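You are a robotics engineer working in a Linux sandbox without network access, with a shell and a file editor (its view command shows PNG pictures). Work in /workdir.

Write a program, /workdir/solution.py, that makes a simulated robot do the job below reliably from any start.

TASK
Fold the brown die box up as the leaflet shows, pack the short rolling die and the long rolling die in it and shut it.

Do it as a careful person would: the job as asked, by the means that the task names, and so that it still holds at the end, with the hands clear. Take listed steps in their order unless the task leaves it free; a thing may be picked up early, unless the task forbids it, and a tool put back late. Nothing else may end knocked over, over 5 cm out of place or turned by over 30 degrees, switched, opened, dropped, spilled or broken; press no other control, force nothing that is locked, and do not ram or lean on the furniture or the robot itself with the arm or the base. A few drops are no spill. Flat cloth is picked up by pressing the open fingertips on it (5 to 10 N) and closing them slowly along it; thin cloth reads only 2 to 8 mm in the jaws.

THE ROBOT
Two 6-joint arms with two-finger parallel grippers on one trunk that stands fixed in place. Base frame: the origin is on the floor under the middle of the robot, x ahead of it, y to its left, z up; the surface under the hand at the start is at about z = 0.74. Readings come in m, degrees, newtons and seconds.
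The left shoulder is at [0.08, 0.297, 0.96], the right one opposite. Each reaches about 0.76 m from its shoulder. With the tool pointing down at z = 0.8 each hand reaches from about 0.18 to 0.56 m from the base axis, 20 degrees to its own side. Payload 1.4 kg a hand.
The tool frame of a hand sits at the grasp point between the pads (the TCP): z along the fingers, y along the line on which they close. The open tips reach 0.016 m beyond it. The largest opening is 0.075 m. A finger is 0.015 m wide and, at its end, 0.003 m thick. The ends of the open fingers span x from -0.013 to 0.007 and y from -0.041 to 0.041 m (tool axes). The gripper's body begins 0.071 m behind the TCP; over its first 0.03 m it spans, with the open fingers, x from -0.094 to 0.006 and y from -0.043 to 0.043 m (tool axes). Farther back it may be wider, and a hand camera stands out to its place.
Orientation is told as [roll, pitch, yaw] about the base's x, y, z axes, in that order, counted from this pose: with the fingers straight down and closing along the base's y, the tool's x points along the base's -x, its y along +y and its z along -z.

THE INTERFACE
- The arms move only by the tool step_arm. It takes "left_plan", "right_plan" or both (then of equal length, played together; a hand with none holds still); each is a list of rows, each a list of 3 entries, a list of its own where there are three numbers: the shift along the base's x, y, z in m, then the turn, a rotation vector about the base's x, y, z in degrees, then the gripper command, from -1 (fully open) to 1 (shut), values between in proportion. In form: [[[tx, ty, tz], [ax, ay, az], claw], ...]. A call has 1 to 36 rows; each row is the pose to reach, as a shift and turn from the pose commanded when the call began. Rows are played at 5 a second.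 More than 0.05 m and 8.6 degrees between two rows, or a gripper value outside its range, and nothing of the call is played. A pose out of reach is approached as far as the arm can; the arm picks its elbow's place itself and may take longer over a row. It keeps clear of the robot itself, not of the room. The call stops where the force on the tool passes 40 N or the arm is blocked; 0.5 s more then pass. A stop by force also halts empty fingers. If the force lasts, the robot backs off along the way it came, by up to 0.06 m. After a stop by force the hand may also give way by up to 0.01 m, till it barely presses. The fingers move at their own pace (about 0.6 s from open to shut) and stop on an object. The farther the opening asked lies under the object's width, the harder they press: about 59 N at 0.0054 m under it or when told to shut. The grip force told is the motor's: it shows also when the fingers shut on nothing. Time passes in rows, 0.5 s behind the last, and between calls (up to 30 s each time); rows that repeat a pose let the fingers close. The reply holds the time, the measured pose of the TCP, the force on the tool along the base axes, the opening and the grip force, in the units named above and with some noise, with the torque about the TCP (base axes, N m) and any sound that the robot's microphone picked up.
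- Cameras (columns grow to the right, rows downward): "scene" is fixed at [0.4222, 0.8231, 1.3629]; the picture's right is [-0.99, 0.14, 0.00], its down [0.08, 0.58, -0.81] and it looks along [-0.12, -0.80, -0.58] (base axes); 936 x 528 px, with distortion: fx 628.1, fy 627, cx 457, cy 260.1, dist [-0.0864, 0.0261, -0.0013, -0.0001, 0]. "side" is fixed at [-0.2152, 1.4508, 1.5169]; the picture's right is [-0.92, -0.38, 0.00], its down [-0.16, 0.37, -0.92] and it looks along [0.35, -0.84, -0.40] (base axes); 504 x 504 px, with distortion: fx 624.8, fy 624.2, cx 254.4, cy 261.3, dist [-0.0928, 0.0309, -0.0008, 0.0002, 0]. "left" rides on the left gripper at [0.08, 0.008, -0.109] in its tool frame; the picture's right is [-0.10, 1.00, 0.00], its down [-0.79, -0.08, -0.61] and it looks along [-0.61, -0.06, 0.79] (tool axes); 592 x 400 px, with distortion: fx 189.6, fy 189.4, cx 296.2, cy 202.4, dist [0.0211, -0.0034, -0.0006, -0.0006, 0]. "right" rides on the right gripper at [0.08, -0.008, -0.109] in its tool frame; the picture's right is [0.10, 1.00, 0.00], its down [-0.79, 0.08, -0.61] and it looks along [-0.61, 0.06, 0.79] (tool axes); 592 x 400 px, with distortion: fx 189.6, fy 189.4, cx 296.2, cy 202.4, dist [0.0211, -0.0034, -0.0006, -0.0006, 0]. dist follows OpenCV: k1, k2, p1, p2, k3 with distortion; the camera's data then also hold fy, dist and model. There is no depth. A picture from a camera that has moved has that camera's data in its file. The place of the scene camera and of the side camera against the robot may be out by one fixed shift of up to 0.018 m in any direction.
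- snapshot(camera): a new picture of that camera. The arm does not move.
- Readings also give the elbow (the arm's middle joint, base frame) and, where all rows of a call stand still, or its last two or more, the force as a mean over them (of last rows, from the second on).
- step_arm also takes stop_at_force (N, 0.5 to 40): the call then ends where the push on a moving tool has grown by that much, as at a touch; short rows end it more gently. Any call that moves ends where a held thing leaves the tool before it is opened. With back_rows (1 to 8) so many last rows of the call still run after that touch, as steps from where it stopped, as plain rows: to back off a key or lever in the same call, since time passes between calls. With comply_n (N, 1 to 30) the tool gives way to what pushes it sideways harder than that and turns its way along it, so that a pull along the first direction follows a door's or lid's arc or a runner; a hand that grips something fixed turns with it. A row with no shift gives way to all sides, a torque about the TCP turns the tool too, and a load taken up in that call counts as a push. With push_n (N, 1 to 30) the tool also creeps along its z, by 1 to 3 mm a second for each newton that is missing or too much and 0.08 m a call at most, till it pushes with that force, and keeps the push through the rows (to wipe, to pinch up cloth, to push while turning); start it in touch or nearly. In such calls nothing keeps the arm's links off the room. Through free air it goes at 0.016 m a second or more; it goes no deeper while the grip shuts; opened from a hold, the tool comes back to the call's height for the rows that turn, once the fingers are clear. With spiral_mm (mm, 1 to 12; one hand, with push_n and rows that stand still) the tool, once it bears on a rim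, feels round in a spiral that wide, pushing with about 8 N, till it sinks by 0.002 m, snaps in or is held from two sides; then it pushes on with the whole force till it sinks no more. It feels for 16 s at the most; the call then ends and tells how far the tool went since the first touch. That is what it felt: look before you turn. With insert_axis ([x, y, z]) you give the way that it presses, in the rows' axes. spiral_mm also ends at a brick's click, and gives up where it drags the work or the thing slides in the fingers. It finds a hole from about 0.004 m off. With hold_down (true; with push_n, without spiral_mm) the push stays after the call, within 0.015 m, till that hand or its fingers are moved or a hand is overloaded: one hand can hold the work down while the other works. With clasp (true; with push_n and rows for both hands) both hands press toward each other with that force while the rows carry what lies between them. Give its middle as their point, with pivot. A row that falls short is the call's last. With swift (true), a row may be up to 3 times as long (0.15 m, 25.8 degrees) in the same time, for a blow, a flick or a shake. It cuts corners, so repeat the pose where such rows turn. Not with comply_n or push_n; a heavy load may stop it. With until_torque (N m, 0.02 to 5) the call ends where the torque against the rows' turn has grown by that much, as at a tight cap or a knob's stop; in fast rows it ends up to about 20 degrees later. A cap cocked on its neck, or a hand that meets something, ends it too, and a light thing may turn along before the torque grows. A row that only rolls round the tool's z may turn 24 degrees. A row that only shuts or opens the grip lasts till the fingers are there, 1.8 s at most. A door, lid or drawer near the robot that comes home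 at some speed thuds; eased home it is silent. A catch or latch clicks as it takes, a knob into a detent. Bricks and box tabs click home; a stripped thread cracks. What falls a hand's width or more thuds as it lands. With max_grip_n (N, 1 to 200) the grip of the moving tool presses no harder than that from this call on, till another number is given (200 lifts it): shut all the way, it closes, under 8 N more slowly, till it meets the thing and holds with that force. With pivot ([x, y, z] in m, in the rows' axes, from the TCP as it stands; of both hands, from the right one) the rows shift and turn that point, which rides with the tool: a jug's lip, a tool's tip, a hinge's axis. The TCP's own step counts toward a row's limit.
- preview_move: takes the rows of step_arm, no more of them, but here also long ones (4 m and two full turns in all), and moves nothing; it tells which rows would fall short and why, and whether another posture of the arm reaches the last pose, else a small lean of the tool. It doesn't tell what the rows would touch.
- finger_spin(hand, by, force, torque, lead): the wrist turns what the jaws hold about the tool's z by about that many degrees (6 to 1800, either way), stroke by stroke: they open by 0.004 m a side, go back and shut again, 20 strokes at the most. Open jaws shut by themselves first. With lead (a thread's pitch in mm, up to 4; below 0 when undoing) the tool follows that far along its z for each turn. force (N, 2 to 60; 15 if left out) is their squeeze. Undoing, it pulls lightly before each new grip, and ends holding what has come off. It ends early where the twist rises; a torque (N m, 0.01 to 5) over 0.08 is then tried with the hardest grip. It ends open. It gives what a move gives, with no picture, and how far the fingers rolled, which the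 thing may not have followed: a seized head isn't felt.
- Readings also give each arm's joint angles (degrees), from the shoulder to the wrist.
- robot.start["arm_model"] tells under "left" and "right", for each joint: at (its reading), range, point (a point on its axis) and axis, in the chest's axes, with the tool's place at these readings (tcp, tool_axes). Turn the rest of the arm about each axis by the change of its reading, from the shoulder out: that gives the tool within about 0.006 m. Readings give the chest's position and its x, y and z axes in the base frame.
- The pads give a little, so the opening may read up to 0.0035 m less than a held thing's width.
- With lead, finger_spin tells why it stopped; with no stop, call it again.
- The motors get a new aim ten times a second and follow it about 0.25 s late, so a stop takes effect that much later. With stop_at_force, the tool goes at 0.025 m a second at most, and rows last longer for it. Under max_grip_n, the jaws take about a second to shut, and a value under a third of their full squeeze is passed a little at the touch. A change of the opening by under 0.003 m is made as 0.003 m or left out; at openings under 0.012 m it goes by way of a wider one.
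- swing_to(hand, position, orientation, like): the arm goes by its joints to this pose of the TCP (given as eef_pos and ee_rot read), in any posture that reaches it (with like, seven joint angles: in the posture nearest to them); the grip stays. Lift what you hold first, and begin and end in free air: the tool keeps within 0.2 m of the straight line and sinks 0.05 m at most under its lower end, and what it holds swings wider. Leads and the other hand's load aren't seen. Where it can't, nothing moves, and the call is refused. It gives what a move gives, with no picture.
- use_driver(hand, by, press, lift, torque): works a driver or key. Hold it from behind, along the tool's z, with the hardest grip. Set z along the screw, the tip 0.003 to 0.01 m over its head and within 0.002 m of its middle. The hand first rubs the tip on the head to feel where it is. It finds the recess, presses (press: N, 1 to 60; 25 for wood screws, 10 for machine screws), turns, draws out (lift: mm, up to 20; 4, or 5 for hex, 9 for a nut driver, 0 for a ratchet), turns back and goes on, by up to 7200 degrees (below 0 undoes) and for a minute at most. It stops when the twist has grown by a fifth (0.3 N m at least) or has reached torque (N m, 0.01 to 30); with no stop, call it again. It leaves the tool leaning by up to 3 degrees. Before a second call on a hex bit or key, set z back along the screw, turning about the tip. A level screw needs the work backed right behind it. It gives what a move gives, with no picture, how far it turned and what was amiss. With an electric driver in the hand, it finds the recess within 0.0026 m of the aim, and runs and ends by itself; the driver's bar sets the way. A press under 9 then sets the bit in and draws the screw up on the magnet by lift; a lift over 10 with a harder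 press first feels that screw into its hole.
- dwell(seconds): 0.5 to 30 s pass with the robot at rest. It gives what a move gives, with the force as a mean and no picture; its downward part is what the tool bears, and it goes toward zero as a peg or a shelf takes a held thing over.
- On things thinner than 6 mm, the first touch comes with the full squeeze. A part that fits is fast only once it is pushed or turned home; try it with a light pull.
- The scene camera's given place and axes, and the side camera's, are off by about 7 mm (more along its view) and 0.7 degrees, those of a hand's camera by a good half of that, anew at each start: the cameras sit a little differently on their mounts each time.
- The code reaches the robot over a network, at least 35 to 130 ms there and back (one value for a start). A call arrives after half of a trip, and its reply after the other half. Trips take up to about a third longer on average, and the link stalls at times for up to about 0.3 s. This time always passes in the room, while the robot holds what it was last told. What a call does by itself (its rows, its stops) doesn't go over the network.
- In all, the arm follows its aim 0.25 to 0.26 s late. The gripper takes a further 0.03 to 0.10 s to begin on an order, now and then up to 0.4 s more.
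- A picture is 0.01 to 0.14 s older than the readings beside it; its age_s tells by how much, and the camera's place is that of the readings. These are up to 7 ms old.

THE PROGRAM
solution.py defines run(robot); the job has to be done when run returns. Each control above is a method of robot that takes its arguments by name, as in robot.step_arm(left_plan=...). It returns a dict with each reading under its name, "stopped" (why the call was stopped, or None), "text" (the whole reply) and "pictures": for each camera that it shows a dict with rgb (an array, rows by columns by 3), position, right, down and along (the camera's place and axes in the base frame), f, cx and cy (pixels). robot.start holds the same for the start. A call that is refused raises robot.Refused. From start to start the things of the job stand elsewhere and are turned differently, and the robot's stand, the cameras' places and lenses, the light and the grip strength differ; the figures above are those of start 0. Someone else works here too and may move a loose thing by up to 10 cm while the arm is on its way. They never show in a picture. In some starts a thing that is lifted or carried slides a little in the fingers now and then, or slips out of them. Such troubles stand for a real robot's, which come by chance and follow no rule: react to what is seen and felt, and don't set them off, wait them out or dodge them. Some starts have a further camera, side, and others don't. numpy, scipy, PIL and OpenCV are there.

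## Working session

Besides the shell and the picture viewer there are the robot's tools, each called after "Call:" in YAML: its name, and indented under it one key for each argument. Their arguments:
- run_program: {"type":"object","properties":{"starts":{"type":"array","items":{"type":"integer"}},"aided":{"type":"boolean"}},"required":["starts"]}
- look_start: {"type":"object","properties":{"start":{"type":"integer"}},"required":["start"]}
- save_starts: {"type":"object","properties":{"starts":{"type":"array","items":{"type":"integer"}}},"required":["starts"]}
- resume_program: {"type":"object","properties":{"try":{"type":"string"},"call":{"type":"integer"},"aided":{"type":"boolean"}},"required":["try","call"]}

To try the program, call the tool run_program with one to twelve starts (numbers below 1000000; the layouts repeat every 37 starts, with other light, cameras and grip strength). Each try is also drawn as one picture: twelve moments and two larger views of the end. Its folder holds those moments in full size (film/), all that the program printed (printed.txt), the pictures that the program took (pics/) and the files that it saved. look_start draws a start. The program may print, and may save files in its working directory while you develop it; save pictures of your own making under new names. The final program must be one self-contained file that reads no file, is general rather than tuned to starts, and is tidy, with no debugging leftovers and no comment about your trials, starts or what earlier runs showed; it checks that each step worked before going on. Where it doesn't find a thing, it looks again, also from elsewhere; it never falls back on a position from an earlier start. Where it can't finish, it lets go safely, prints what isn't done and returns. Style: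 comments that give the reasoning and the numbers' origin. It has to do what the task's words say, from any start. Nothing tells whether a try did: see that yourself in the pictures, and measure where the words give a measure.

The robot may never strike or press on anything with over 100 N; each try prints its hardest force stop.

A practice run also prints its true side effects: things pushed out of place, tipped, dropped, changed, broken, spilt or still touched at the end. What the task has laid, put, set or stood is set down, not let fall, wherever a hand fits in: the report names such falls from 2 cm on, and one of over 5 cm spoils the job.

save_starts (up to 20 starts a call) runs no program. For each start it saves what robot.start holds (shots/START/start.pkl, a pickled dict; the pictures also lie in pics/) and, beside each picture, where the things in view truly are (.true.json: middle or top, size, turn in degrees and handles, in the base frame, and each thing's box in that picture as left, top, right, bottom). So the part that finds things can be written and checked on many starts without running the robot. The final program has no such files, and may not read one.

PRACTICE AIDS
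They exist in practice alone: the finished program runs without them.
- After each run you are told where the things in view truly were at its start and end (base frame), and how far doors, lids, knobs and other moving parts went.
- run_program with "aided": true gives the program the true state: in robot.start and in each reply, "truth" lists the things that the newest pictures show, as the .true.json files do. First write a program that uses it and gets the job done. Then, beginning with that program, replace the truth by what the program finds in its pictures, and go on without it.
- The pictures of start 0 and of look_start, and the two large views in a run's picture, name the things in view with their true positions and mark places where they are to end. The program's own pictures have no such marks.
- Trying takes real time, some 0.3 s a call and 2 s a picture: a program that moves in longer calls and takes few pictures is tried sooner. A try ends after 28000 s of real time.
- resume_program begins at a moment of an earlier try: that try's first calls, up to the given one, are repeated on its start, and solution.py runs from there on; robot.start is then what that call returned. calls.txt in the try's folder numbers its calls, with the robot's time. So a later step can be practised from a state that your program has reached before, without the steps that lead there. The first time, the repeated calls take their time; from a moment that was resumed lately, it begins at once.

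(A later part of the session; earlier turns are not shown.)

```bash
cd /workdir; cat src/00_head.py src/10_base.py
```

```text
"""Folds the die box from its flat blank, packs both rolling dies and shuts the lid.

Lengths are in mm, angles in degrees, forces in N. The arms are soft and their readings are off, so the flat
blank first serves as a target to calibrate them. From then on each move is an aim for the fingertips together
with the force that they are to exert. A model of the box is laid on new pictures before and after each fold;
a step that has not worked is tried again from what is then seen.
"""
import copy
import itertools
import re
from collections import namedtuple
from functools import partial

import cv2
import numpy as np
from scipy.ndimage import map_coordinates
from scipy.optimize import least_squares
from scipy.spatial.transform import Rotation

TABLE = 740.0
SIDE = {"left": 1, "right": -1}


class Trouble(Exception):
    """A step did not work."""


def expect(condition, otherwise):
    if not condition:
        raise Trouble(otherwise)
# ------------------------------------------------------------------ geometry

def sin(a):
    return np.sin(np.radians(a))


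def cos(a):
    return np.cos(np.radians(a))


def heading(v):
    return np.degrees(np.arctan2(v[1], v[0]))


def wrap(a):
    return (a + 180) % 360 - 180


def vec(*a):
    return np.array(a, float)


def apart(a, b):
    return np.linalg.norm(a.p - b.p)


def angle_between(a, b):
    return np.linalg.norm(rotvec(b.R @ a.R.T))


def turn(rotvec):
    return Rotation.from_rotvec(rotvec, degrees=True).as_matrix()


def rot(axis, a):
    c, s = cos(a), sin(a)
    return np.array({"x": [[1, 0, 0], [0, c, -s], [0, s, c]],
                     "y": [[c, 0, s], [0, 1, 0], [-s, 0, c]],
                     "z": [[c, -s, 0], [s, c, 0], [0, 0, 1]]}[axis])


def rotvec(R):
    return Rotation.from_matrix(R).as_rotvec(degrees=True)


def rpy(roll=0, pitch=0, yaw=0):
    """Tool axes for the robot's roll, pitch and yaw (all zero: fingers down)."""
    return rot("z", yaw) @ rot("y", pitch) @ rot("x", roll) @ np.diag([-1.0, 1, -1])


# An aim for one hand: the point midway between the fingertips, the tool axes,
# the opening, and the force that the fingers are to exert there.
Aim = namedtuple("Aim", "p R gap force")
TIP = vec(-3, 0, 16)    # that point in the tool frame
OPEN = 75.0


class Pose:
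    """An origin and axes in the room."""

    def __init__(self, p, R):
        self.p, self.R = p, R

    def world(self, local):
        return self.p + np.asarray(local, float) @ self.R.T

    def local(self, world):
        return (world - self.p) @ self.R

    def at(self, point, R=np.eye(3)):
        return Pose(self.world(point), self.R @ R)

    def aim(self, point, R, gap=0.0, finger=0, force=(0, 0, 0)):
        """Put the middle (finger 0) or the pad's end of one finger (+1, -1) at a local point."""
        R = self.R @ R
        return Aim(self.world(point) - R[:, 1] * finger * gap / 2, R, gap, self.R @ force)

    def ride(self, aim, other):
        """Where the aim gets to if it is fixed to this pose and the pose moves to the other."""
        return aim._replace(p=other.world(self.local(aim.p)), R=other.R @ self.R.T @ aim.R)


class Frame(Pose):
    """A place and heading on the table; z counts from the table top."""

    def __init__(self, x, y, yaw):
        super().__init__(vec(x, y, TABLE), rot("z", yaw))
        self.yaw = yaw

    def sub(self, u, v, yaw):
        return Frame(*self.world((u, v, 0))[:2], self.yaw + yaw)

    def toward(self, other, steps):
        return [Frame(*(self.p + t * (other.p - self.p))[:2], self.yaw + t * wrap(other.yaw - self.yaw))
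                for t in np.linspace(0, 1, steps)]


ROOM = Frame(0, 0, 0)


def up(aim, height):
    """The aim lifted, and without force."""
    return aim._replace(p=aim.p + vec(0, 0, height), force=np.zeros(3))


def drawn(aim, length):
    """The aim drawn back along the fingers, and without force."""
    return aim._replace(p=aim.p - length * aim.R[:, 2], force=np.zeros(3))


def swung(aim, pivot, rotation):
    R = turn(rotation)
    return aim._replace(p=pivot + R @ (aim.p - pivot), R=R @ aim.R)


def between(a, b, t):
    return Aim(a.p + t * (b.p - a.p), turn(t * rotvec(b.R @ a.R.T)) @ a.R,
               a.gap + t * (b.gap - a.gap), a.force + t * (b.force - a.force))


# ---------------------------------------------------------------------- arms

# Link lengths as robot.start["arm_model"] gives them.
BASE, SHOULDER, UPPER, FORE, WRIST = vec(60, 300, 960), 20, 264, vec(245, 0, 60), 74
HAND = vec(44, 0, 166.3)    # TCP from the wrist centre, tool axes
TRUNK = vec(160, 855)       # x of its front and z of its top, as the pictures show them
LIMITS = np.array([[-150, -88, 16, -88, -88, -118], [150, 118, 175, 88, 88, 118]], float)
# Joint stiffness (N m / rad) and the lag that friction leaves (degrees), from
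# comparing commands with readings.
STIFFNESS = vec(80, 80, 80, 10, 10, 10)
LAG = vec(0.4, 0.95, 0.65, 0.7, 0.6, 0.45)
# What lies behind the motors, from comparing readings with pictures of the blank: play in degrees,
# flex as a share of the motors' own give, and the wrist's sag under the hand's weight.
PLAY, FLEX = 0.09, 0.13


def sag(q):
    return vec(0, 0, 0, 0.75 * sin(q[1] + q[2] + q[3]), 0, 0)


def chain(side, q):
    """Points on the six joint axes, the axes, the TCP and the tool axes."""
    p, A = BASE * [1, side, 1], np.eye(3)
    points, axes = [], []
    links = vec(0, 0, 0), vec(SHOULDER, 0, 0), vec(0, 0, UPPER), FORE, vec(WRIST, 0, 0), vec(0, 0, 0)
    for link, axis, angle in zip(links, "zyyyzx", q - vec(0, 0, 90, 0, 0, 0)):
        p = p + A @ link
        points.append(p)
        axes.append(A[:, "xyz".index(axis)])
        A = A @ rot(axis, angle)
    R = A @ rot("y", 90)
    return np.array(points), np.array(axes), p + R @ HAND, R


def joints(side, tcp, R):
    """Joint angles for a pose, elbow up; beyond the reach the elbow comes out past its limits."""
    x, z = R[:, 0], R[:, 2]
    w = tcp - R @ HAND - BASE * [1, side, 1]
    q1 = heading(w)
    out, across = rot("z", q1)[:, :2].T
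    d = vec(z @ out, z[2])
    q5 = heading((np.hypot(*d), z @ across))
    d /= np.hypot(*d)
    r, h = vec(w @ out - SHOULDER, w[2]) - WRIST * d
    fore = np.linalg.norm(FORE)
    c = np.clip((r * r + h * h - UPPER ** 2 - fore ** 2) / (2 * UPPER * fore), -1, 1)
    bend = np.degrees(np.arccos(c))
    q2 = heading((h, r)) - heading((UPPER + fore * c, fore * sin(bend)))
    q3 = bend + heading(FORE[::2])
    q4 = wrap(90 - heading(d) - q2 - q3)
    x0 = np.cross(across, d[0] * out + vec(0, 0, d[1]))
    return vec(q1, q2, q3, q4, q5, heading((x0 @ x, np.cross(x0, x) @ z)))


class Arm:
    """One arm, with what is known of the gap between its readings and the truth."""

    def __init__(self, name, start):
        self.name, self.side = name, SIDE[name]
        self.zero = np.zeros(6)     # true joint angles less the read ones
        self.shift = np.zeros(3)    # of the whole arm
        self.nudge = np.zeros(3)    # what the last close look added to that shift
        self.read(start)
        self.stay()
        self.command = self.measured()
        self.lost = False           # whether a stop has left the commanded pose in doubt
        self.base = BASE * [1, self.side, 1]
        self.rest = ROOM.aim((280, 370 * self.side, 200), rpy(0, 0, 20 * self.side), OPEN)
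        # The camera on the hand as it is told, in tool axes; the fingertips' error in its picture; its skew.
        picture = Picture(start["pictures"][name])
        self.mount = (picture.p - self.tcp) @ self.R, self.R.T @ picture.C
        self.tip_errors, self.skew = [], np.zeros(3)

    def measured(self):
        """The pose as it is read; the opening is one that keeps hold of whatever the hand grips."""
        return Aim(self.tcp, self.R, 0 if self.grip > 3 else min(self.gap, OPEN), np.zeros(3))

    def stay(self):
        """Aim at where the hand is, without force."""
        self.drift, self.give = np.zeros(6), np.zeros(6)
        self.q_aim, self.aim = self.q, self.where()._replace(gap=self.measured().gap)

    def read(self, reading):
        self.tcp = 1000 * np.array(reading[self.name + "_eef_pos"])
        self.R = rpy(*reading[self.name + "_ee_rot"])
        self.gap, self.grip = 1000 * reading[self.name + "_finger_gap"], reading[self.name + "_gripper_force"]
        self.q = joints(self.side, self.tcp, self.R)

    def forward(self, q):
        _, _, p, R = chain(self.side, q + self.zero + sag(q))
        return p + self.shift + self.nudge + R @ TIP, R

    def renew(self):
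        """After the calibration has changed, the same joint angles mean another aim."""
        self.aim = Aim(*self.forward(self.q_aim), self.aim.gap, self.aim.force)

    def settled(self, q):
        """Read joint angles, less the play and the flex that the motors do not see."""
        return q - PLAY * self.drift - FLEX * self.give

    def where(self):
        return Aim(*self.forward(self.settled(self.q)), min(self.gap, OPEN), np.zeros(3))

    def camera(self, q):
        p, R = self.forward(q)
        R = R @ turn(self.skew)
        error = np.median(self.tip_errors, axis=0) if self.tip_errors else 0
        return p + R @ (self.mount[0] + error - TIP), R @ self.mount[1]

    def inverse(self, aim, margin=0):
        q = joints(self.side, aim.p - self.shift - self.nudge - aim.R @ TIP, aim.R)
        q = q - self.zero - sag(q)
        return q if (q > LIMITS[0] + margin).all() and (q < LIMITS[1] - margin).all() else None

    def suits(self, aim, margin=6):
        """Whether the aim is in reach with some degrees to spare, and keeps the camera, the wrist's motor
        and the gripper's body 30 mm off the trunk."""
        q = self.inverse(aim, margin)
        if q is None:
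            return False
        points, axes, tcp, R = chain(self.side, q)
        parts = vec(tcp + R @ self.mount[0], points[4] + 68 * axes[4], tcp + R @ vec(-70, 0, -86))
        return (np.linalg.norm(np.maximum(parts[:, ::2] - TRUNK, 0), axis=1) - (22, 32, 45) > 30).all()

    def lead(self, aim):
        """The pose to command: each joint is led by its friction and by the give under the wanted force."""
        q = self.inverse(aim)
        self.drift = np.clip(self.drift + (q - self.q_aim) / 0.12, -1, 1)
        self.q_aim, self.aim = q, aim
        points, axes, _, _ = chain(self.side, q + self.zero)
        self.give = np.degrees(np.cross(axes, aim.p - self.shift - points) @ aim.force / 1000 / STIFFNESS)
        p, R = chain(self.side, q + self.drift * (LAG + PLAY) + (1 + FLEX) * self.give)[2:]
        return Aim(p, R, aim.gap, aim.force)

    def compliance(self, way):
        """How far the tips give this way, in mm for each newton."""
        points, axes, _, _ = chain(self.side, self.q + self.zero)
        levers = np.cross(axes, self.aim.p - self.shift - points) @ way
        return (1 + FLEX) * (levers ** 2 / STIFFNESS).sum() / 1000

    def path(self, aims, step):
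        """Rows along straight lines through the aims, at most `step` mm apart."""
        rows, a = [], self.aim
        for b in aims:
            n = max(apart(a, b) / step, angle_between(a, b) / min(7, step),
                    np.linalg.norm(b.force - a.force) / 2, abs(b.gap - a.gap) / (3 * step), 1)
            n = int(np.ceil(n - 0.01))
            rows += [between(a, b, (i + 1) / n) for i in range(n)]
            a = b
        return rows

    def raised(self, aim, height):
        """The aim lifted to at least this height; where the arm cannot stand so, the tool tips outward or inward."""
        p = vec(*aim.p[:2], max(aim.p[2], TABLE + height))
        across = rot("z", heading(p - self.base))[:, 1]
        for tip in sorted(range(-40, 60, 4), key=abs):
            high = Aim(p, turn(-tip * across) @ aim.R, aim.gap, np.zeros(3))
            if self.suits(high, 4):
                return high
        raise Trouble("the %s hand does not reach %s" % (self.name, p.round()))

    def route(self, goal, height):
        """Rows to the goal: straight up to `height`, across joint by joint, so always in reach, and straight down."""
        rise, fall = ([self.raised(a, h) for h in np.linspace(a.p[2] - TABLE, height, 5)] for a in (self.aim, goal))
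        q0, q1 = self.inverse(rise[-1]), self.inverse(fall[-1])
        n = int(max(apart(rise[-1], fall[-1]) / 35, np.linalg.norm(q1 - q0) / 7)) + 1
        across = [self.raised(Aim(*self.forward(q0 + t * (q1 - q0)), goal.gap, None), height)
                  for t in np.arange(1, n + 1) / n]
        ends = [aims[1:] if aims[0].p[2] < TABLE + height else [] for aims in (rise, fall)]
        return self.path(ends[0] + across + ends[1][-2::-1] + [goal], 40)


class Robot:
    """The two arms behind the robot's calls."""

    def __init__(self, link):
        self.link = link
        self.left, self.right = Arm("left", link.start), Arm("right", link.start)
        self.arms = self.left, self.right
        self.reply, self.heard = link.start, ""

    def other(self, arm):
        return self.left if arm is self.right else self.right

    def call(self, control, **arguments):
        try:
            self.reply = getattr(self.link, control)(**arguments)
        except self.link.Refused as refusal:
            raise Trouble(refusal) from refusal
        for arm in self.arms:
            arm.read(self.reply)
        self.heard += str(self.reply.get("heard") or "")

    def play(self, rows, **options):
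        """Play the rows of one arm or of both; the shorter list rests on its last row."""
        for arm, aims in rows.items():
            for aim in aims:
                expect(arm.inverse(aim) is not None, "the %s hand does not reach %s" % (arm.name, aim.p.round()))
        todo = [[arm.lead(rows[arm][min(i, len(rows[arm]) - 1)]) if arm in rows else arm.command for arm in self.arms]
                for i in range(max(map(len, rows.values())))]
        try:
            while todo:
                # A row may be 50 mm and 8.6 degrees long, and a call 36 rows.
                steps = [[arm.command for arm in self.arms]]
                for row in todo:
                    pairs = list(zip(steps[-1], row))
                    n = 1 + int(max(max(apart(a, b) / 49, angle_between(a, b) / 8.5) for a, b in pairs))
                    steps += [[between(a, b, k / n) for a, b in pairs] for k in range(1, n)] + [row]
                plans = {arm: poses for arm, poses in zip(self.arms, zip(*steps[1:37]))
                         if arm in rows or apart(poses[-1], arm.command) > 0.01}
                todo = steps[1 + self.send(plans, options):]
        except Trouble:
            for arm in self.arms:
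                if arm in rows or arm.lost:
                    arm.stay()
            raise

    def send(self, plans, options):
        """Gives the number of rows that are done."""
        before = [arm.measured() for arm in self.arms]
        self.call("step_arm", **options, **{
            arm.name + "_plan": [[((p - arm.command.p) / 1000).tolist(), rotvec(R @ arm.command.R.T).tolist(),
                                  float(np.clip(1 - 2 * gap / OPEN, -1, 1))] for p, R, gap, _ in poses]
            for arm, poses in plans.items()})
        stop = self.reply["stopped"] or next((key for key in self.reply if "out of reach" in key), None)
        if not stop:
            for arm, poses in plans.items():
                arm.command = poses[-1]
            return len(poses)
        # A stop sets each hand's commanded pose to where the hand was then, which is known only for one at rest.
        for arm, pose in zip(self.arms, before):
            arm.command, arm.lost = arm.measured() if arm in plans else pose, True
        # Springy card passes for a thing that is held and lost. Where a grip matters, it is checked afterward.
        row = re.search(r"row (\d+).*left the tool", stop)
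        expect(row, stop)
        return max(int(row.group(1)) - 1, 1)

    def move(self, *moves, step=25, **options):
        """moves: (arm, aim, aim, ...) for one arm or for both."""
        self.play({arm: arm.path(aims, step) for arm, *aims in moves}, **options)

    def travel(self, *moves, height=90):
        """moves: (arm, goal) for one arm or for both."""
        self.play({arm: arm.route(goal, height) for arm, goal in moves})
        for arm, _ in moves:
            # A quick move may overshoot; the next one is led from where the joints have stuck.
            arm.q_aim = arm.settled(arm.q)

    def regain(self, arm):
        """Rows count from the commanded pose, which a stop leaves unknown; a swing sets it anew."""
        position, orientation = vec(300, 370 * arm.side, TABLE + 220), [0, 0, 20 * arm.side]
        self.call("swing_to", hand=arm.name, position=(position / 1000).tolist(), orientation=orientation,
                  like=list(self.link.start[arm.name + "_joint angles"]))
        arm.stay()
        arm.command, arm.lost = arm.measured()._replace(p=position, R=rpy(*orientation)), False

    def strive(self, *moves, tries=3):
        """moves: (arm, aim, way, least, most). The arms are soft, so each one's push along its way is raised or
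        eased, between least and most newtons, until its tips are at the aim. Gives how far each falls short."""
        pushes = [(arm.aim.force - aim.force) @ way for arm, aim, way, _, _ in moves]
        for _ in range(tries):
            pushes = [np.clip(push, *move[3:]) for push, move in zip(pushes, moves)]
            self.move(*[(arm, aim._replace(force=aim.force + push * way))
                        for push, (arm, aim, way, _, _) in zip(pushes, moves)], step=6)
            short = [(aim.p - arm.where().p) @ way for arm, aim, way, _, _ in moves]
            if max(map(abs, short)) < 1.5:
                break
            pushes = [push + miss / arm.compliance(way) for push, miss, (arm, _, way, _, _) in zip(pushes, short, moves)]
        return short

    def wait(self, seconds):
        self.call("dwell", seconds=seconds)
```

```bash
cd /workdir; cat src/20_shapes.py src/30_sight.py src/40_eyes.py
```

```text
# -------------------------------------------------------------------- shapes

# The blank, measured flat: u runs from the middle of the base toward the lid,
# v to the left of that. The card is 3 mm thick and folds about its mid-plane.
CARD = 3.0
HALF_U, HALF_V = 56.5, 76.5     # the base, from its middle to its creases
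WALL = 53.2                     # height of the walls, and half the length of a side
Panel = namedtuple("Panel", "parent crease way outlines")


def both_halves(*points):
    return list(points) + [(u, -v) for u, v in points]


def panels():
    """Each panel: what it hangs on, a point of its crease, the way it points when flat, convex outlines."""
    tabs = [[(u, s * v) for u in (-160, -168.5) for v in (26.5, 57.5)] for s in (1, -1)]
    wing = (114.5, 72), (118.6, 86.8), (130, 98.3), (145, 108.7), (163, 117.8), (186, 117.8), (204, 72)
    ear = (53.2, 79.5), (111.7, 79.5), (111.7, 118.4), (92, 127.7), (53.2, 127.8)
    table = {
        "base": Panel(None, None, None, [both_halves((-HALF_U, HALF_V), (HALF_U, HALF_V))]),
        "front": Panel("base", (-HALF_U, 0), (-1, 0), [both_halves((-HALF_U, 78), (-109.7, 78))]),
        "top": Panel("front", (-109.7, 0), (-1, 0), [both_halves((-109.7, 74.5), (-116.5, 74.5))]),
        "inner": Panel("top", (-116.5, 0), (-1, 0), [both_halves((-116.5, 74.5), (-165.6, 70.8))] + tabs),
        "back": Panel("base", (HALF_U, 0), (1, 0), [both_halves((HALF_U, 76), (109.7, 76))]),
        "lid": Panel("back", (109.7, 0), (1, 0), [both_halves((109.7, 72), (212.5, 72))]),
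        "flap": Panel("lid", (212.5, 0), (1, 0), [both_halves((212.5, 68.5), (256, 56.8))])}
    for name, s in SIDE.items():
        table[name + " side"] = Panel("base", (0, s * HALF_V), (0, s),
                                      [[(u, s * v) for u in (-WALL, WALL) for v in (HALF_V, HALF_V + WALL)]])
        table[name + " wing"] = Panel("lid", (0, s * 72), (0, s), [[(u, s * v) for u, v in wing]])
        for end, e in ("front", -1), ("back", 1):
            table["%s %s ear" % (name, end)] = Panel(name + " side", (e * WALL, 0), (e, 0),
                                                     [[(e * u, s * v) for u, v in ear]])
    return table


PANELS = panels()
SIDES = "left side", "right side"


class Thing:
    """Something that stands on the table; `state` holds x, y, yaw and whatever else shapes it."""

    def __init__(self, **state):
        self.state = state

    @property
    def frame(self):
        return Frame(self.state["x"], self.state["y"], self.state["yaw"])

    def but(self, changes):
        other = copy.copy(self)
        other.state = {**self.state, **changes}
        return other

    def at(self, frame):
        return self.but({"x": frame.p[0], "y": frame.p[1], "yaw": frame.yaw})


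class Box(Thing):
    """The blank in any state of folding: its state also holds each crease's angle (0: flat)."""

    def __init__(self, x, y, yaw):
        super().__init__(x=x, y=y, yaw=yaw, **{name: 0.0 for name in PANELS if name != "base"})

    def poses(self):
        """For each panel the turn and shift that take its flat (u, v, 0) into the room."""
        frame = self.frame
        poses = {"base": (frame.R, frame.world((0, 0, CARD / 2)))}
        for name, panel in list(PANELS.items())[1:]:
            R, t = poses[panel.parent]
            du, dv = panel.way
            folded = R @ (rot("x", dv * self.state[name]) if dv else rot("y", -du * self.state[name]))
            poses[name] = folded, t + (R - folded) @ vec(*panel.crease, 0)
        return poses

    SLABS = [(name, np.array([(u, v, w) for u, v in outline for w in (-CARD / 2, CARD / 2)]))
             for name, panel in PANELS.items() for outline in panel.outlines]

    def solids(self):
        poses = self.poses()
        return [corners @ poses[name][0].T + poses[name][1] for name, corners in self.SLABS]

    def grip(self, name, point, way, camera, gap=0.0):
        """An aim with a finger on either face of a panel. The point (u, v, w) and the way that the fingers point
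        are those of the flat blank; `camera` is 1 for the hand's camera to the left of that way, else -1."""
        R, t = self.poses()[name]
        z, x = rot("z", way)[:, 0], camera * rot("z", way)[:, 1]
        return Pose(t, R).aim(point, np.array([x, np.cross(z, x), z]).T, gap)


class Die(Thing):
    WIDTH, HEIGHT = 28.0, 16.0

    def __init__(self, x, y, yaw, length):
        super().__init__(x=x, y=y, yaw=yaw, length=length)

    def solids(self):
        return [self.frame.world([(u * self.state["length"] / 2, v * self.WIDTH / 2, w)
                                  for u in (-1, 1) for v in (-1, 1) for w in (0, self.HEIGHT)])]
# --------------------------------------------------------------------- sight

class Picture:
    """One picture, sorted by colour into table, card and the rest."""

    def __init__(self, data):
        self.p = 1000 * np.array(data["position"])
        self.C = np.array([data["right"], data["down"], data["along"]]).T
        self.K = np.array([[data["f"], 0, data["cx"]], [0, data.get("fy", data["f"]), data["cy"]], [0, 0, 1]])
        self.dist = np.array(data.get("dist", np.zeros(5)), float)
        self.arm = self.q = self.plan = None
        rgb = data["rgb"].astype(np.float32)
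        self.light = cv2.GaussianBlur(rgb[..., 1], (0, 0), 0.5)
        # Zero on card and on its dark cut edges alike, and linear, so that blur does not shift an edge.
        self.green = cv2.GaussianBlur(rgb[..., 1] - 0.87 * rgb[..., 0], (0, 0), 0.7)
        r, g, b = np.moveaxis(cv2.GaussianBlur(rgb, (0, 0), 0.9) + 1, 2, 0)
        hue, warmth = (g - r) / (g + r), (g - b) / (g + b)
        # The table's hue is about 0.2, that of grey things 0 and that of card -0.07; card lacks blue.
        self.table = ((hue > 0.1) & (warmth > -0.02) & (g > 30)).astype(np.float32)
        self.card = ((hue < -0.02) & (hue > -0.2) & (warmth > 0.06) & (warmth < 0.3) & (g > 40)).astype(np.float32)

    def place(self, pose):
        (self.p, self.C), self.plan = pose, None

    def project(self, points, pose=None):
        p, C = pose or (self.p, self.C)
        d = (points - p) @ C
        x, y = np.moveaxis(np.clip(d[..., :2] / np.maximum(d[..., 2:], 1e-3), -2.2, 2.2), -1, 0)
        k1, k2, p1, p2, _ = self.dist
        r2 = x * x + y * y
        k = 1 + r2 * (k1 + r2 * k2)
        return np.stack([x * k + 2 * p1 * x * y + p2 * (r2 + 2 * x * x),
                         y * k + 2 * p2 * x * y + p1 * (r2 + 2 * y * y)], -1) * self.K.diagonal()[:2] + self.K[:2, 2]

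    @staticmethod
    def sample(layer, pixels):
        return map_coordinates(layer, [pixels[..., 1], pixels[..., 0]], order=1, cval=0.0)

    def shadow(self, points):
        """Where the sight lines through these points meet the table."""
        drop = np.maximum(self.p[2] - points[..., 2:], 10)
        return self.p[:2] + (points[..., :2] - self.p[:2]) * (self.p[2] - TABLE) / drop

    def outline(self, thing, spacing=4.0):
        """Points where the thing should stand out against the table, as weights of its corners, and
        for each a direction along its edge that has the table on the right."""
        solids = thing.solids()
        corners = np.vstack(solids)
        flat = self.shadow(corners)
        starts = np.cumsum([0] + [len(s) for s in solids])
        rings = [a + cv2.convexHull(flat[a:b].astype(np.float32), returnPoints=False).ravel()
                 for a, b in zip(starts, starts[1:])]
        first, second = np.concatenate(rings), np.concatenate([np.roll(ring, -1) for ring in rings])
        along = flat[second] - flat[first]
        out = along[:, ::-1] * [1, -1] / (np.linalg.norm(along, axis=1)[:, None] + 1e-9)
        counts = (np.linalg.norm(corners[second] - corners[first], axis=1) / spacing - 0.7).astype(int)
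        edge = np.repeat(np.arange(len(first)), counts)
        t = np.concatenate([(np.arange(n) + 0.9) / (n + 0.8) for n in counts])
        weights = np.eye(len(corners))[first[edge]] * (1 - t)[:, None] + np.eye(len(corners))[second[edge]] * t[:, None]
        points, keep = weights @ corners, True
        for beyond in 0.3, 3, 6:
            probe = self.shadow(points) + beyond * out[edge]
            depth = probe @ out.T - (flat[first] * out).sum(1)
            keep &= np.maximum.reduceat(depth, np.cumsum([0] + [len(r) for r in rings[:-1]]), axis=1).min(1) > 0
        keep &= (points[:, 2] < self.p[2] - 30) & ((points - self.p) @ self.C[:, 2] > 40)
        return weights[keep], (corners[second] - corners[first])[edge][keep]

    def edges(self, thing, reach):
        """Look up to `reach` pixels across the outline for the step into green.
        Gives corner weights, edge normals and the edge's pixels."""
        weights, along = self.outline(thing)
        points = weights @ np.vstack(thing.solids())
        pixels = self.project(points)
        tangent = self.project(points + 0.01 * along) - pixels
        normal = tangent[:, ::-1] * [-1, 1] / (np.linalg.norm(tangent, axis=1)[:, None] + 1e-9)
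        offsets = np.arange(-reach - 1, reach + 1.1, 0.5)
        profile = self.sample(self.green, pixels[:, None] + offsets[:, None] * normal[:, None])
        slope = profile[:, 2:] - profile[:, :-2]
        i, k = np.arange(len(points)), slope[:, 1:-1].argmax(1) + 1
        a, b, c = slope[i, k - 1], slope[i, k], slope[i, k + 1]
        found = pixels + normal * (offsets[k + 1] + 0.25 * np.clip((a - c) / (a - 2 * b + c - 1e-9), -1, 1))[:, None]
        inside = ((pixels > 6) & (pixels < np.array(self.green.shape[::-1]) - 6)).all(1)
        good = (inside & (b >= np.maximum(a, c)) & (b > 0.15 * self.sample(self.green, found + 3 * normal))
                & (self.sample(self.table, found + 2.5 * normal) > 0.7) & (self.sample(self.table, found + 4 * normal) > 0.7))
        good &= np.max([self.sample(self.card, found - d * normal) for d in (2, 3.5, 5, 7)], axis=0) > 0.7
        return weights[good], normal[good], found[good]

    def spread_out(self, layer, height=0.0, unseen=0.0):
        """A layer of the picture as it falls on the grid at this height over the table."""
        grid = GRID + vec(0, 0, height)
        pixels = self.project(grid).astype(np.float32)
        pixels[(grid - self.p) @ self.C[:, 2] < 20] = -9
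        return cv2.remap(layer, pixels, None, cv2.INTER_LINEAR, borderValue=unseen)

    def from_above(self):
        """On the grid: 1 where card is seen, -1 where the table is, else 0."""
        if self.plan is None:
            self.plan = self.spread_out(self.card - self.table)
        return self.plan

    def stencil(self, thing):
        """The grid cells that the thing hides from this camera."""
        return cells(self.shadow(solid) for solid in thing.solids())

    def score(self, thing):
        return float(self.from_above()[self.stencil(thing) > 0].sum())

    def dies(self):
        """Oblongs of a die's size that are neither table nor card. A die's flanks mirror what it lies on,
        so it is its top that shows."""
        steel = self.spread_out(1 - self.card - self.table, Die.HEIGHT, 1) > 0.5
        steel = cv2.morphologyEx(steel.astype(np.uint8), cv2.MORPH_OPEN, disc(5))
        count, blobs, sizes, _ = cv2.connectedComponentsWithStats(steel)
        found = []
        for i in range(1, count):
            area = sizes[i, cv2.CC_STAT_AREA] * CELL ** 2
            if 1100 < area < 4200:
                points = GRID[blobs == i][:, :2]
                variances, axes = np.linalg.eigh(np.cov(points.T))
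                width, length = np.sqrt(12 * variances)
                if 22 < width < 45 and 52 < length < 105 and area > 0.93 * width * length:
                    found.append(Die(*points.mean(0), heading(axes[:, 1]), length))
        return found

    def tip_error(self):
        """Where the camera truly sits against the open fingertips, less where it is told to; None if unclear."""
        p, C = self.arm.mount
        tips, seen = vec((5, -39, 16), (5, 39, 16)), []    # the corners that the camera sees as their points
        across, down = np.arange(-14, 14, 0.25), np.arange(-14, 20, 0.25)
        for x, y in self.project(tips, (p, C)):
            patch = self.sample(self.light, np.stack(np.meshgrid(x + across, y + down), -1))
            finger, ground = np.percentile(patch[-24:], 15), np.percentile(patch[:48], 30)
            _, blobs = cv2.connectedComponents((patch < (finger + ground) / 2).astype(np.uint8))
            if ground < 1.5 * finger or not blobs[-1].any():
                return None
            mask = blobs == np.bincount(blobs[-1][blobs[-1] > 0]).argmax()
            top = np.argmax(mask.sum(1) >= 4)
            if not 0 < top < len(down) - 8:
                return None
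            seen.append((x + across[mask[top + 8]].mean(), y + down[top]))
        best = least_squares(lambda e: (self.project(tips, (p + e, C)) - seen).ravel(), np.zeros(3))
        return best.x if abs(best.fun).max() < 1.5 else None


CELL = 2.5
GRID = np.stack(np.broadcast_arrays(np.arange(-50, 1000, CELL), np.arange(-650, 750, CELL)[:, None], TABLE), -1)


def cells(outlines):
    """The grid cells inside any of these convex outlines."""
    mask = np.zeros(GRID.shape[:2], np.uint8)
    for outline in outlines:
        corners = np.clip((outline[:, :2] - GRID[0, 0, :2]) / CELL, -999, 999)
        cv2.fillConvexPoly(mask, cv2.convexHull((16 * corners).astype(np.int32)), 1, shift=4)
    return mask


def disc(radius):
    return cv2.getStructuringElement(cv2.MORPH_ELLIPSE, (2 * int(radius / CELL) + 1,) * 2)


def distance_from(mask):
    """A function that tells how far a point is from the nearest cell of the mask."""
    distances = CELL * cv2.distanceTransform((mask == 0).astype(np.uint8), cv2.DIST_L2, 5)
    return lambda p: float(Picture.sample(distances, (p[None, :2] - GRID[0, 0, :2]) / CELL)[0])


def search(pictures, box, yaws, reach):
    """The place within `reach` mm, and the turn, at which the box covers the most card and the least table."""
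    best, n = (-np.inf, box), int(reach / CELL)
    maps = [np.pad(picture.from_above(), n) for picture in pictures]
    for yaw in yaws:
        trial, scores = box.but({"yaw": yaw}), np.zeros((2 * n + 1,) * 2, np.float32)
        for picture, plan in zip(pictures, maps):
            mask = picture.stencil(trial).astype(np.float32)
            x, y, w, h = cv2.boundingRect(mask.astype(np.uint8))
            if w:
                scores += cv2.matchTemplate(plan[y:y + h + 2 * n, x:x + w + 2 * n], mask[y:y + h, x:x + w], cv2.TM_CCORR)
        _, score, _, (i, j) = cv2.minMaxLoc(scores)
        if score > best[0]:
            best = score, trial.but({"x": box.state["x"] + CELL * (i - n), "y": box.state["y"] + CELL * (j - n)})
    return best[1]


Fit = namedtuple("Fit", "thing points strays weight")
NOISE = 0.8     # pixels for each edge point: four times their scatter, since neighbours err together


def fit(pictures, thing, spread, slack, reaches=(10, 6, 4, 2, 2)):
    """Lay the thing's outline on the pictures' edges.

    spread: the entries of its state that may change, and by about how much. slack: how far each camera
    may be off (mm, degrees); the pictures' poses are corrected. The result holds the thing, the numbers
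    of edge points that fit and that do not, and the information matrix."""
    names, n = list(spread), len(spread)
    prior = np.r_[list(spread.values()), np.tile(np.repeat(slack, 3), len(pictures))]
    starts = [(picture.p, picture.C) for picture in pictures]

    def unpack(x):
        return (thing.but({name: thing.state[name] + e for name, e in zip(names, x)}),
                [displaced(start, e) for start, e in zip(starts, x[n:].reshape(-1, 6))])

    def misses(x):
        trial, poses = unpack(x)
        corners = np.vstack(trial.solids())
        return np.concatenate([((picture.project(weights @ corners, pose) - found) * normal).sum(1)
                               for picture, pose, (weights, normal, found) in zip(pictures, poses, edges)])

    x = np.zeros(len(prior))
    for reach in reaches:
        edges = [picture.edges(unpack(x)[0], reach) for picture in pictures]
        miss = misses(x)
        J = np.stack([(misses(x + 1e-3 * e) - miss) * 1e3 for e in np.eye(len(x))], 1)
        step, weight = 0, np.ones(len(miss))
        for _ in range(6):
            H = J.T * weight @ J / NOISE ** 2 + np.diag(prior ** -2.0)
            step = -np.linalg.solve(H, J.T * weight @ miss / NOISE ** 2 + x / prior ** 2)
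            weight = 1 / (1 + (4 * (miss + J @ step) / reach) ** 2)
        x = x + step
        for picture, pose in zip(pictures, unpack(x)[1]):
            picture.place(pose)
    close = abs(misses(x)) < 0.9
    return Fit(unpack(x)[0], close.sum(), (~close).sum(), H)


FOCUS = 150.0   # a camera's error is told for the point this far ahead of it: about where the fingertips are


def displaced(pose, error):
    p, C = pose
    turned = turn(error[3:]) @ C
    return p + error[:3] + FOCUS * (C - turned)[:, 2], turned


def displacement(pose, other):
    return np.r_[other[0] - pose[0] + FOCUS * (other[1] - pose[1])[:, 2], rotvec(other[1] @ pose[1].T)]
# ---------------------------------------------------------------------- eyes

Sighting = namedtuple("Sighting", "arm q pose weight place")


class Eyes:
    """Takes pictures, and uses the flat blank as a target to learn how the arms and cameras truly sit."""

    def __init__(self, robot):
        self.robot = robot
        self.scene = np.zeros(6)    # the scene camera's error
        self.told = Picture(robot.link.start["pictures"]["scene"])
        self.told = self.told.p, self.told.C
        self.sightings = []         # camera poses in the blank's frame
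        self.places = []            # where the blank lay for them: x, y, yaw

    def take(self, arm=None):
        """A picture from this arm's camera, else from the scene camera."""
        name = arm.name if arm else "scene"
        picture = Picture(self.robot.link.snapshot(camera=name)["pictures"][name])
        if arm:
            R = picture.C @ arm.mount[1].T
            picture.arm, picture.q = arm, arm.settled(joints(arm.side, picture.p - R @ arm.mount[0], R))
            arm.nudge = np.zeros(3)
            arm.renew()
        picture.place(self.pose(arm, picture.q))
        return picture

    def pose(self, arm, q):
        return arm.camera(q) if arm else displaced(self.told, self.scene)

    def sight(self, picture, blank):
        """Note the camera's pose against the flat blank; False if the blank is not clearly seen."""
        arm = picture.arm
        error = picture.tip_error() if arm and arm.gap > OPEN - 1 else None
        if error is not None:
            arm.tip_errors.append(error)
        seen = search([picture], blank, blank.state["yaw"] + np.arange(-8, 9, 4), 70)
        result = fit([picture], seen, {}, (15, 4), (16, 10, 6, 4, 3, 2, 2))
        if result.points < 90 or result.strays > 0.18 * result.points:
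            return False
        frame = seen.frame
        back = np.kron(np.eye(2), frame.R)
        self.sightings.append(Sighting(arm, picture.q, (frame.local(picture.p), frame.R.T @ picture.C),
                                       back.T @ result.weight @ back, len(self.places) - 1))
        return True

    def calibrate(self):
        """Find the joint zeros, shifts and skews that explain all sightings; gives the blank's last place."""
        arms = self.robot.arms
        whiten = []
        for s in self.sightings:
            # Besides the picture's own doubt, a hand is about 1.2 mm and 0.2 degrees off from pose to pose.
            scatter = np.repeat((1.2, 0.2) if s.arm else (0.2, 0.02), 3)
            whiten.append(np.linalg.inv(np.linalg.cholesky(np.linalg.inv(s.weight) + np.diag(scatter ** 2))))

        def misses(x):
            self.scene, self.places = x[24:30], list(x[30:].reshape(-1, 3))
            out = [self.scene / np.repeat((12, 0.7), 3)]
            for arm, e in zip(arms, x[:24].reshape(2, 12)):
                arm.zero, arm.shift, arm.skew, arm.nudge = e[:6], e[6:9], e[9:], np.zeros(3)
                # The errors in the sizes that the robot's description gives: degrees in the wrist, yet only
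                # some millimetres at the hand.
                home = joints(arm.side, vec(350, 250 * arm.side, 900), rpy())
                out += [arm.zero / vec(1, 1, 1, 2.5, 2.5, 2.5), arm.skew / 0.4,
                        (chain(arm.side, home + arm.zero)[2] + arm.shift - chain(arm.side, home)[2]) / 5]
            for s, W in zip(self.sightings, whiten):
                frame, (p, C) = Frame(*self.places[s.place]), self.pose(s.arm, s.q)
                out.append(W @ displacement(s.pose, (frame.local(p), frame.R.T @ C)))
            return np.concatenate(out)

        x = np.concatenate([np.r_[arm.zero, arm.shift, arm.skew] for arm in arms] + [self.scene] + self.places)
        best = least_squares(misses, x + 1e-3, loss="soft_l1", f_scale=2, x_scale="jac", ftol=1e-4)
        misses(best.x)
        for arm in arms:
            arm.renew()
        return Box(*self.places[-1])
```

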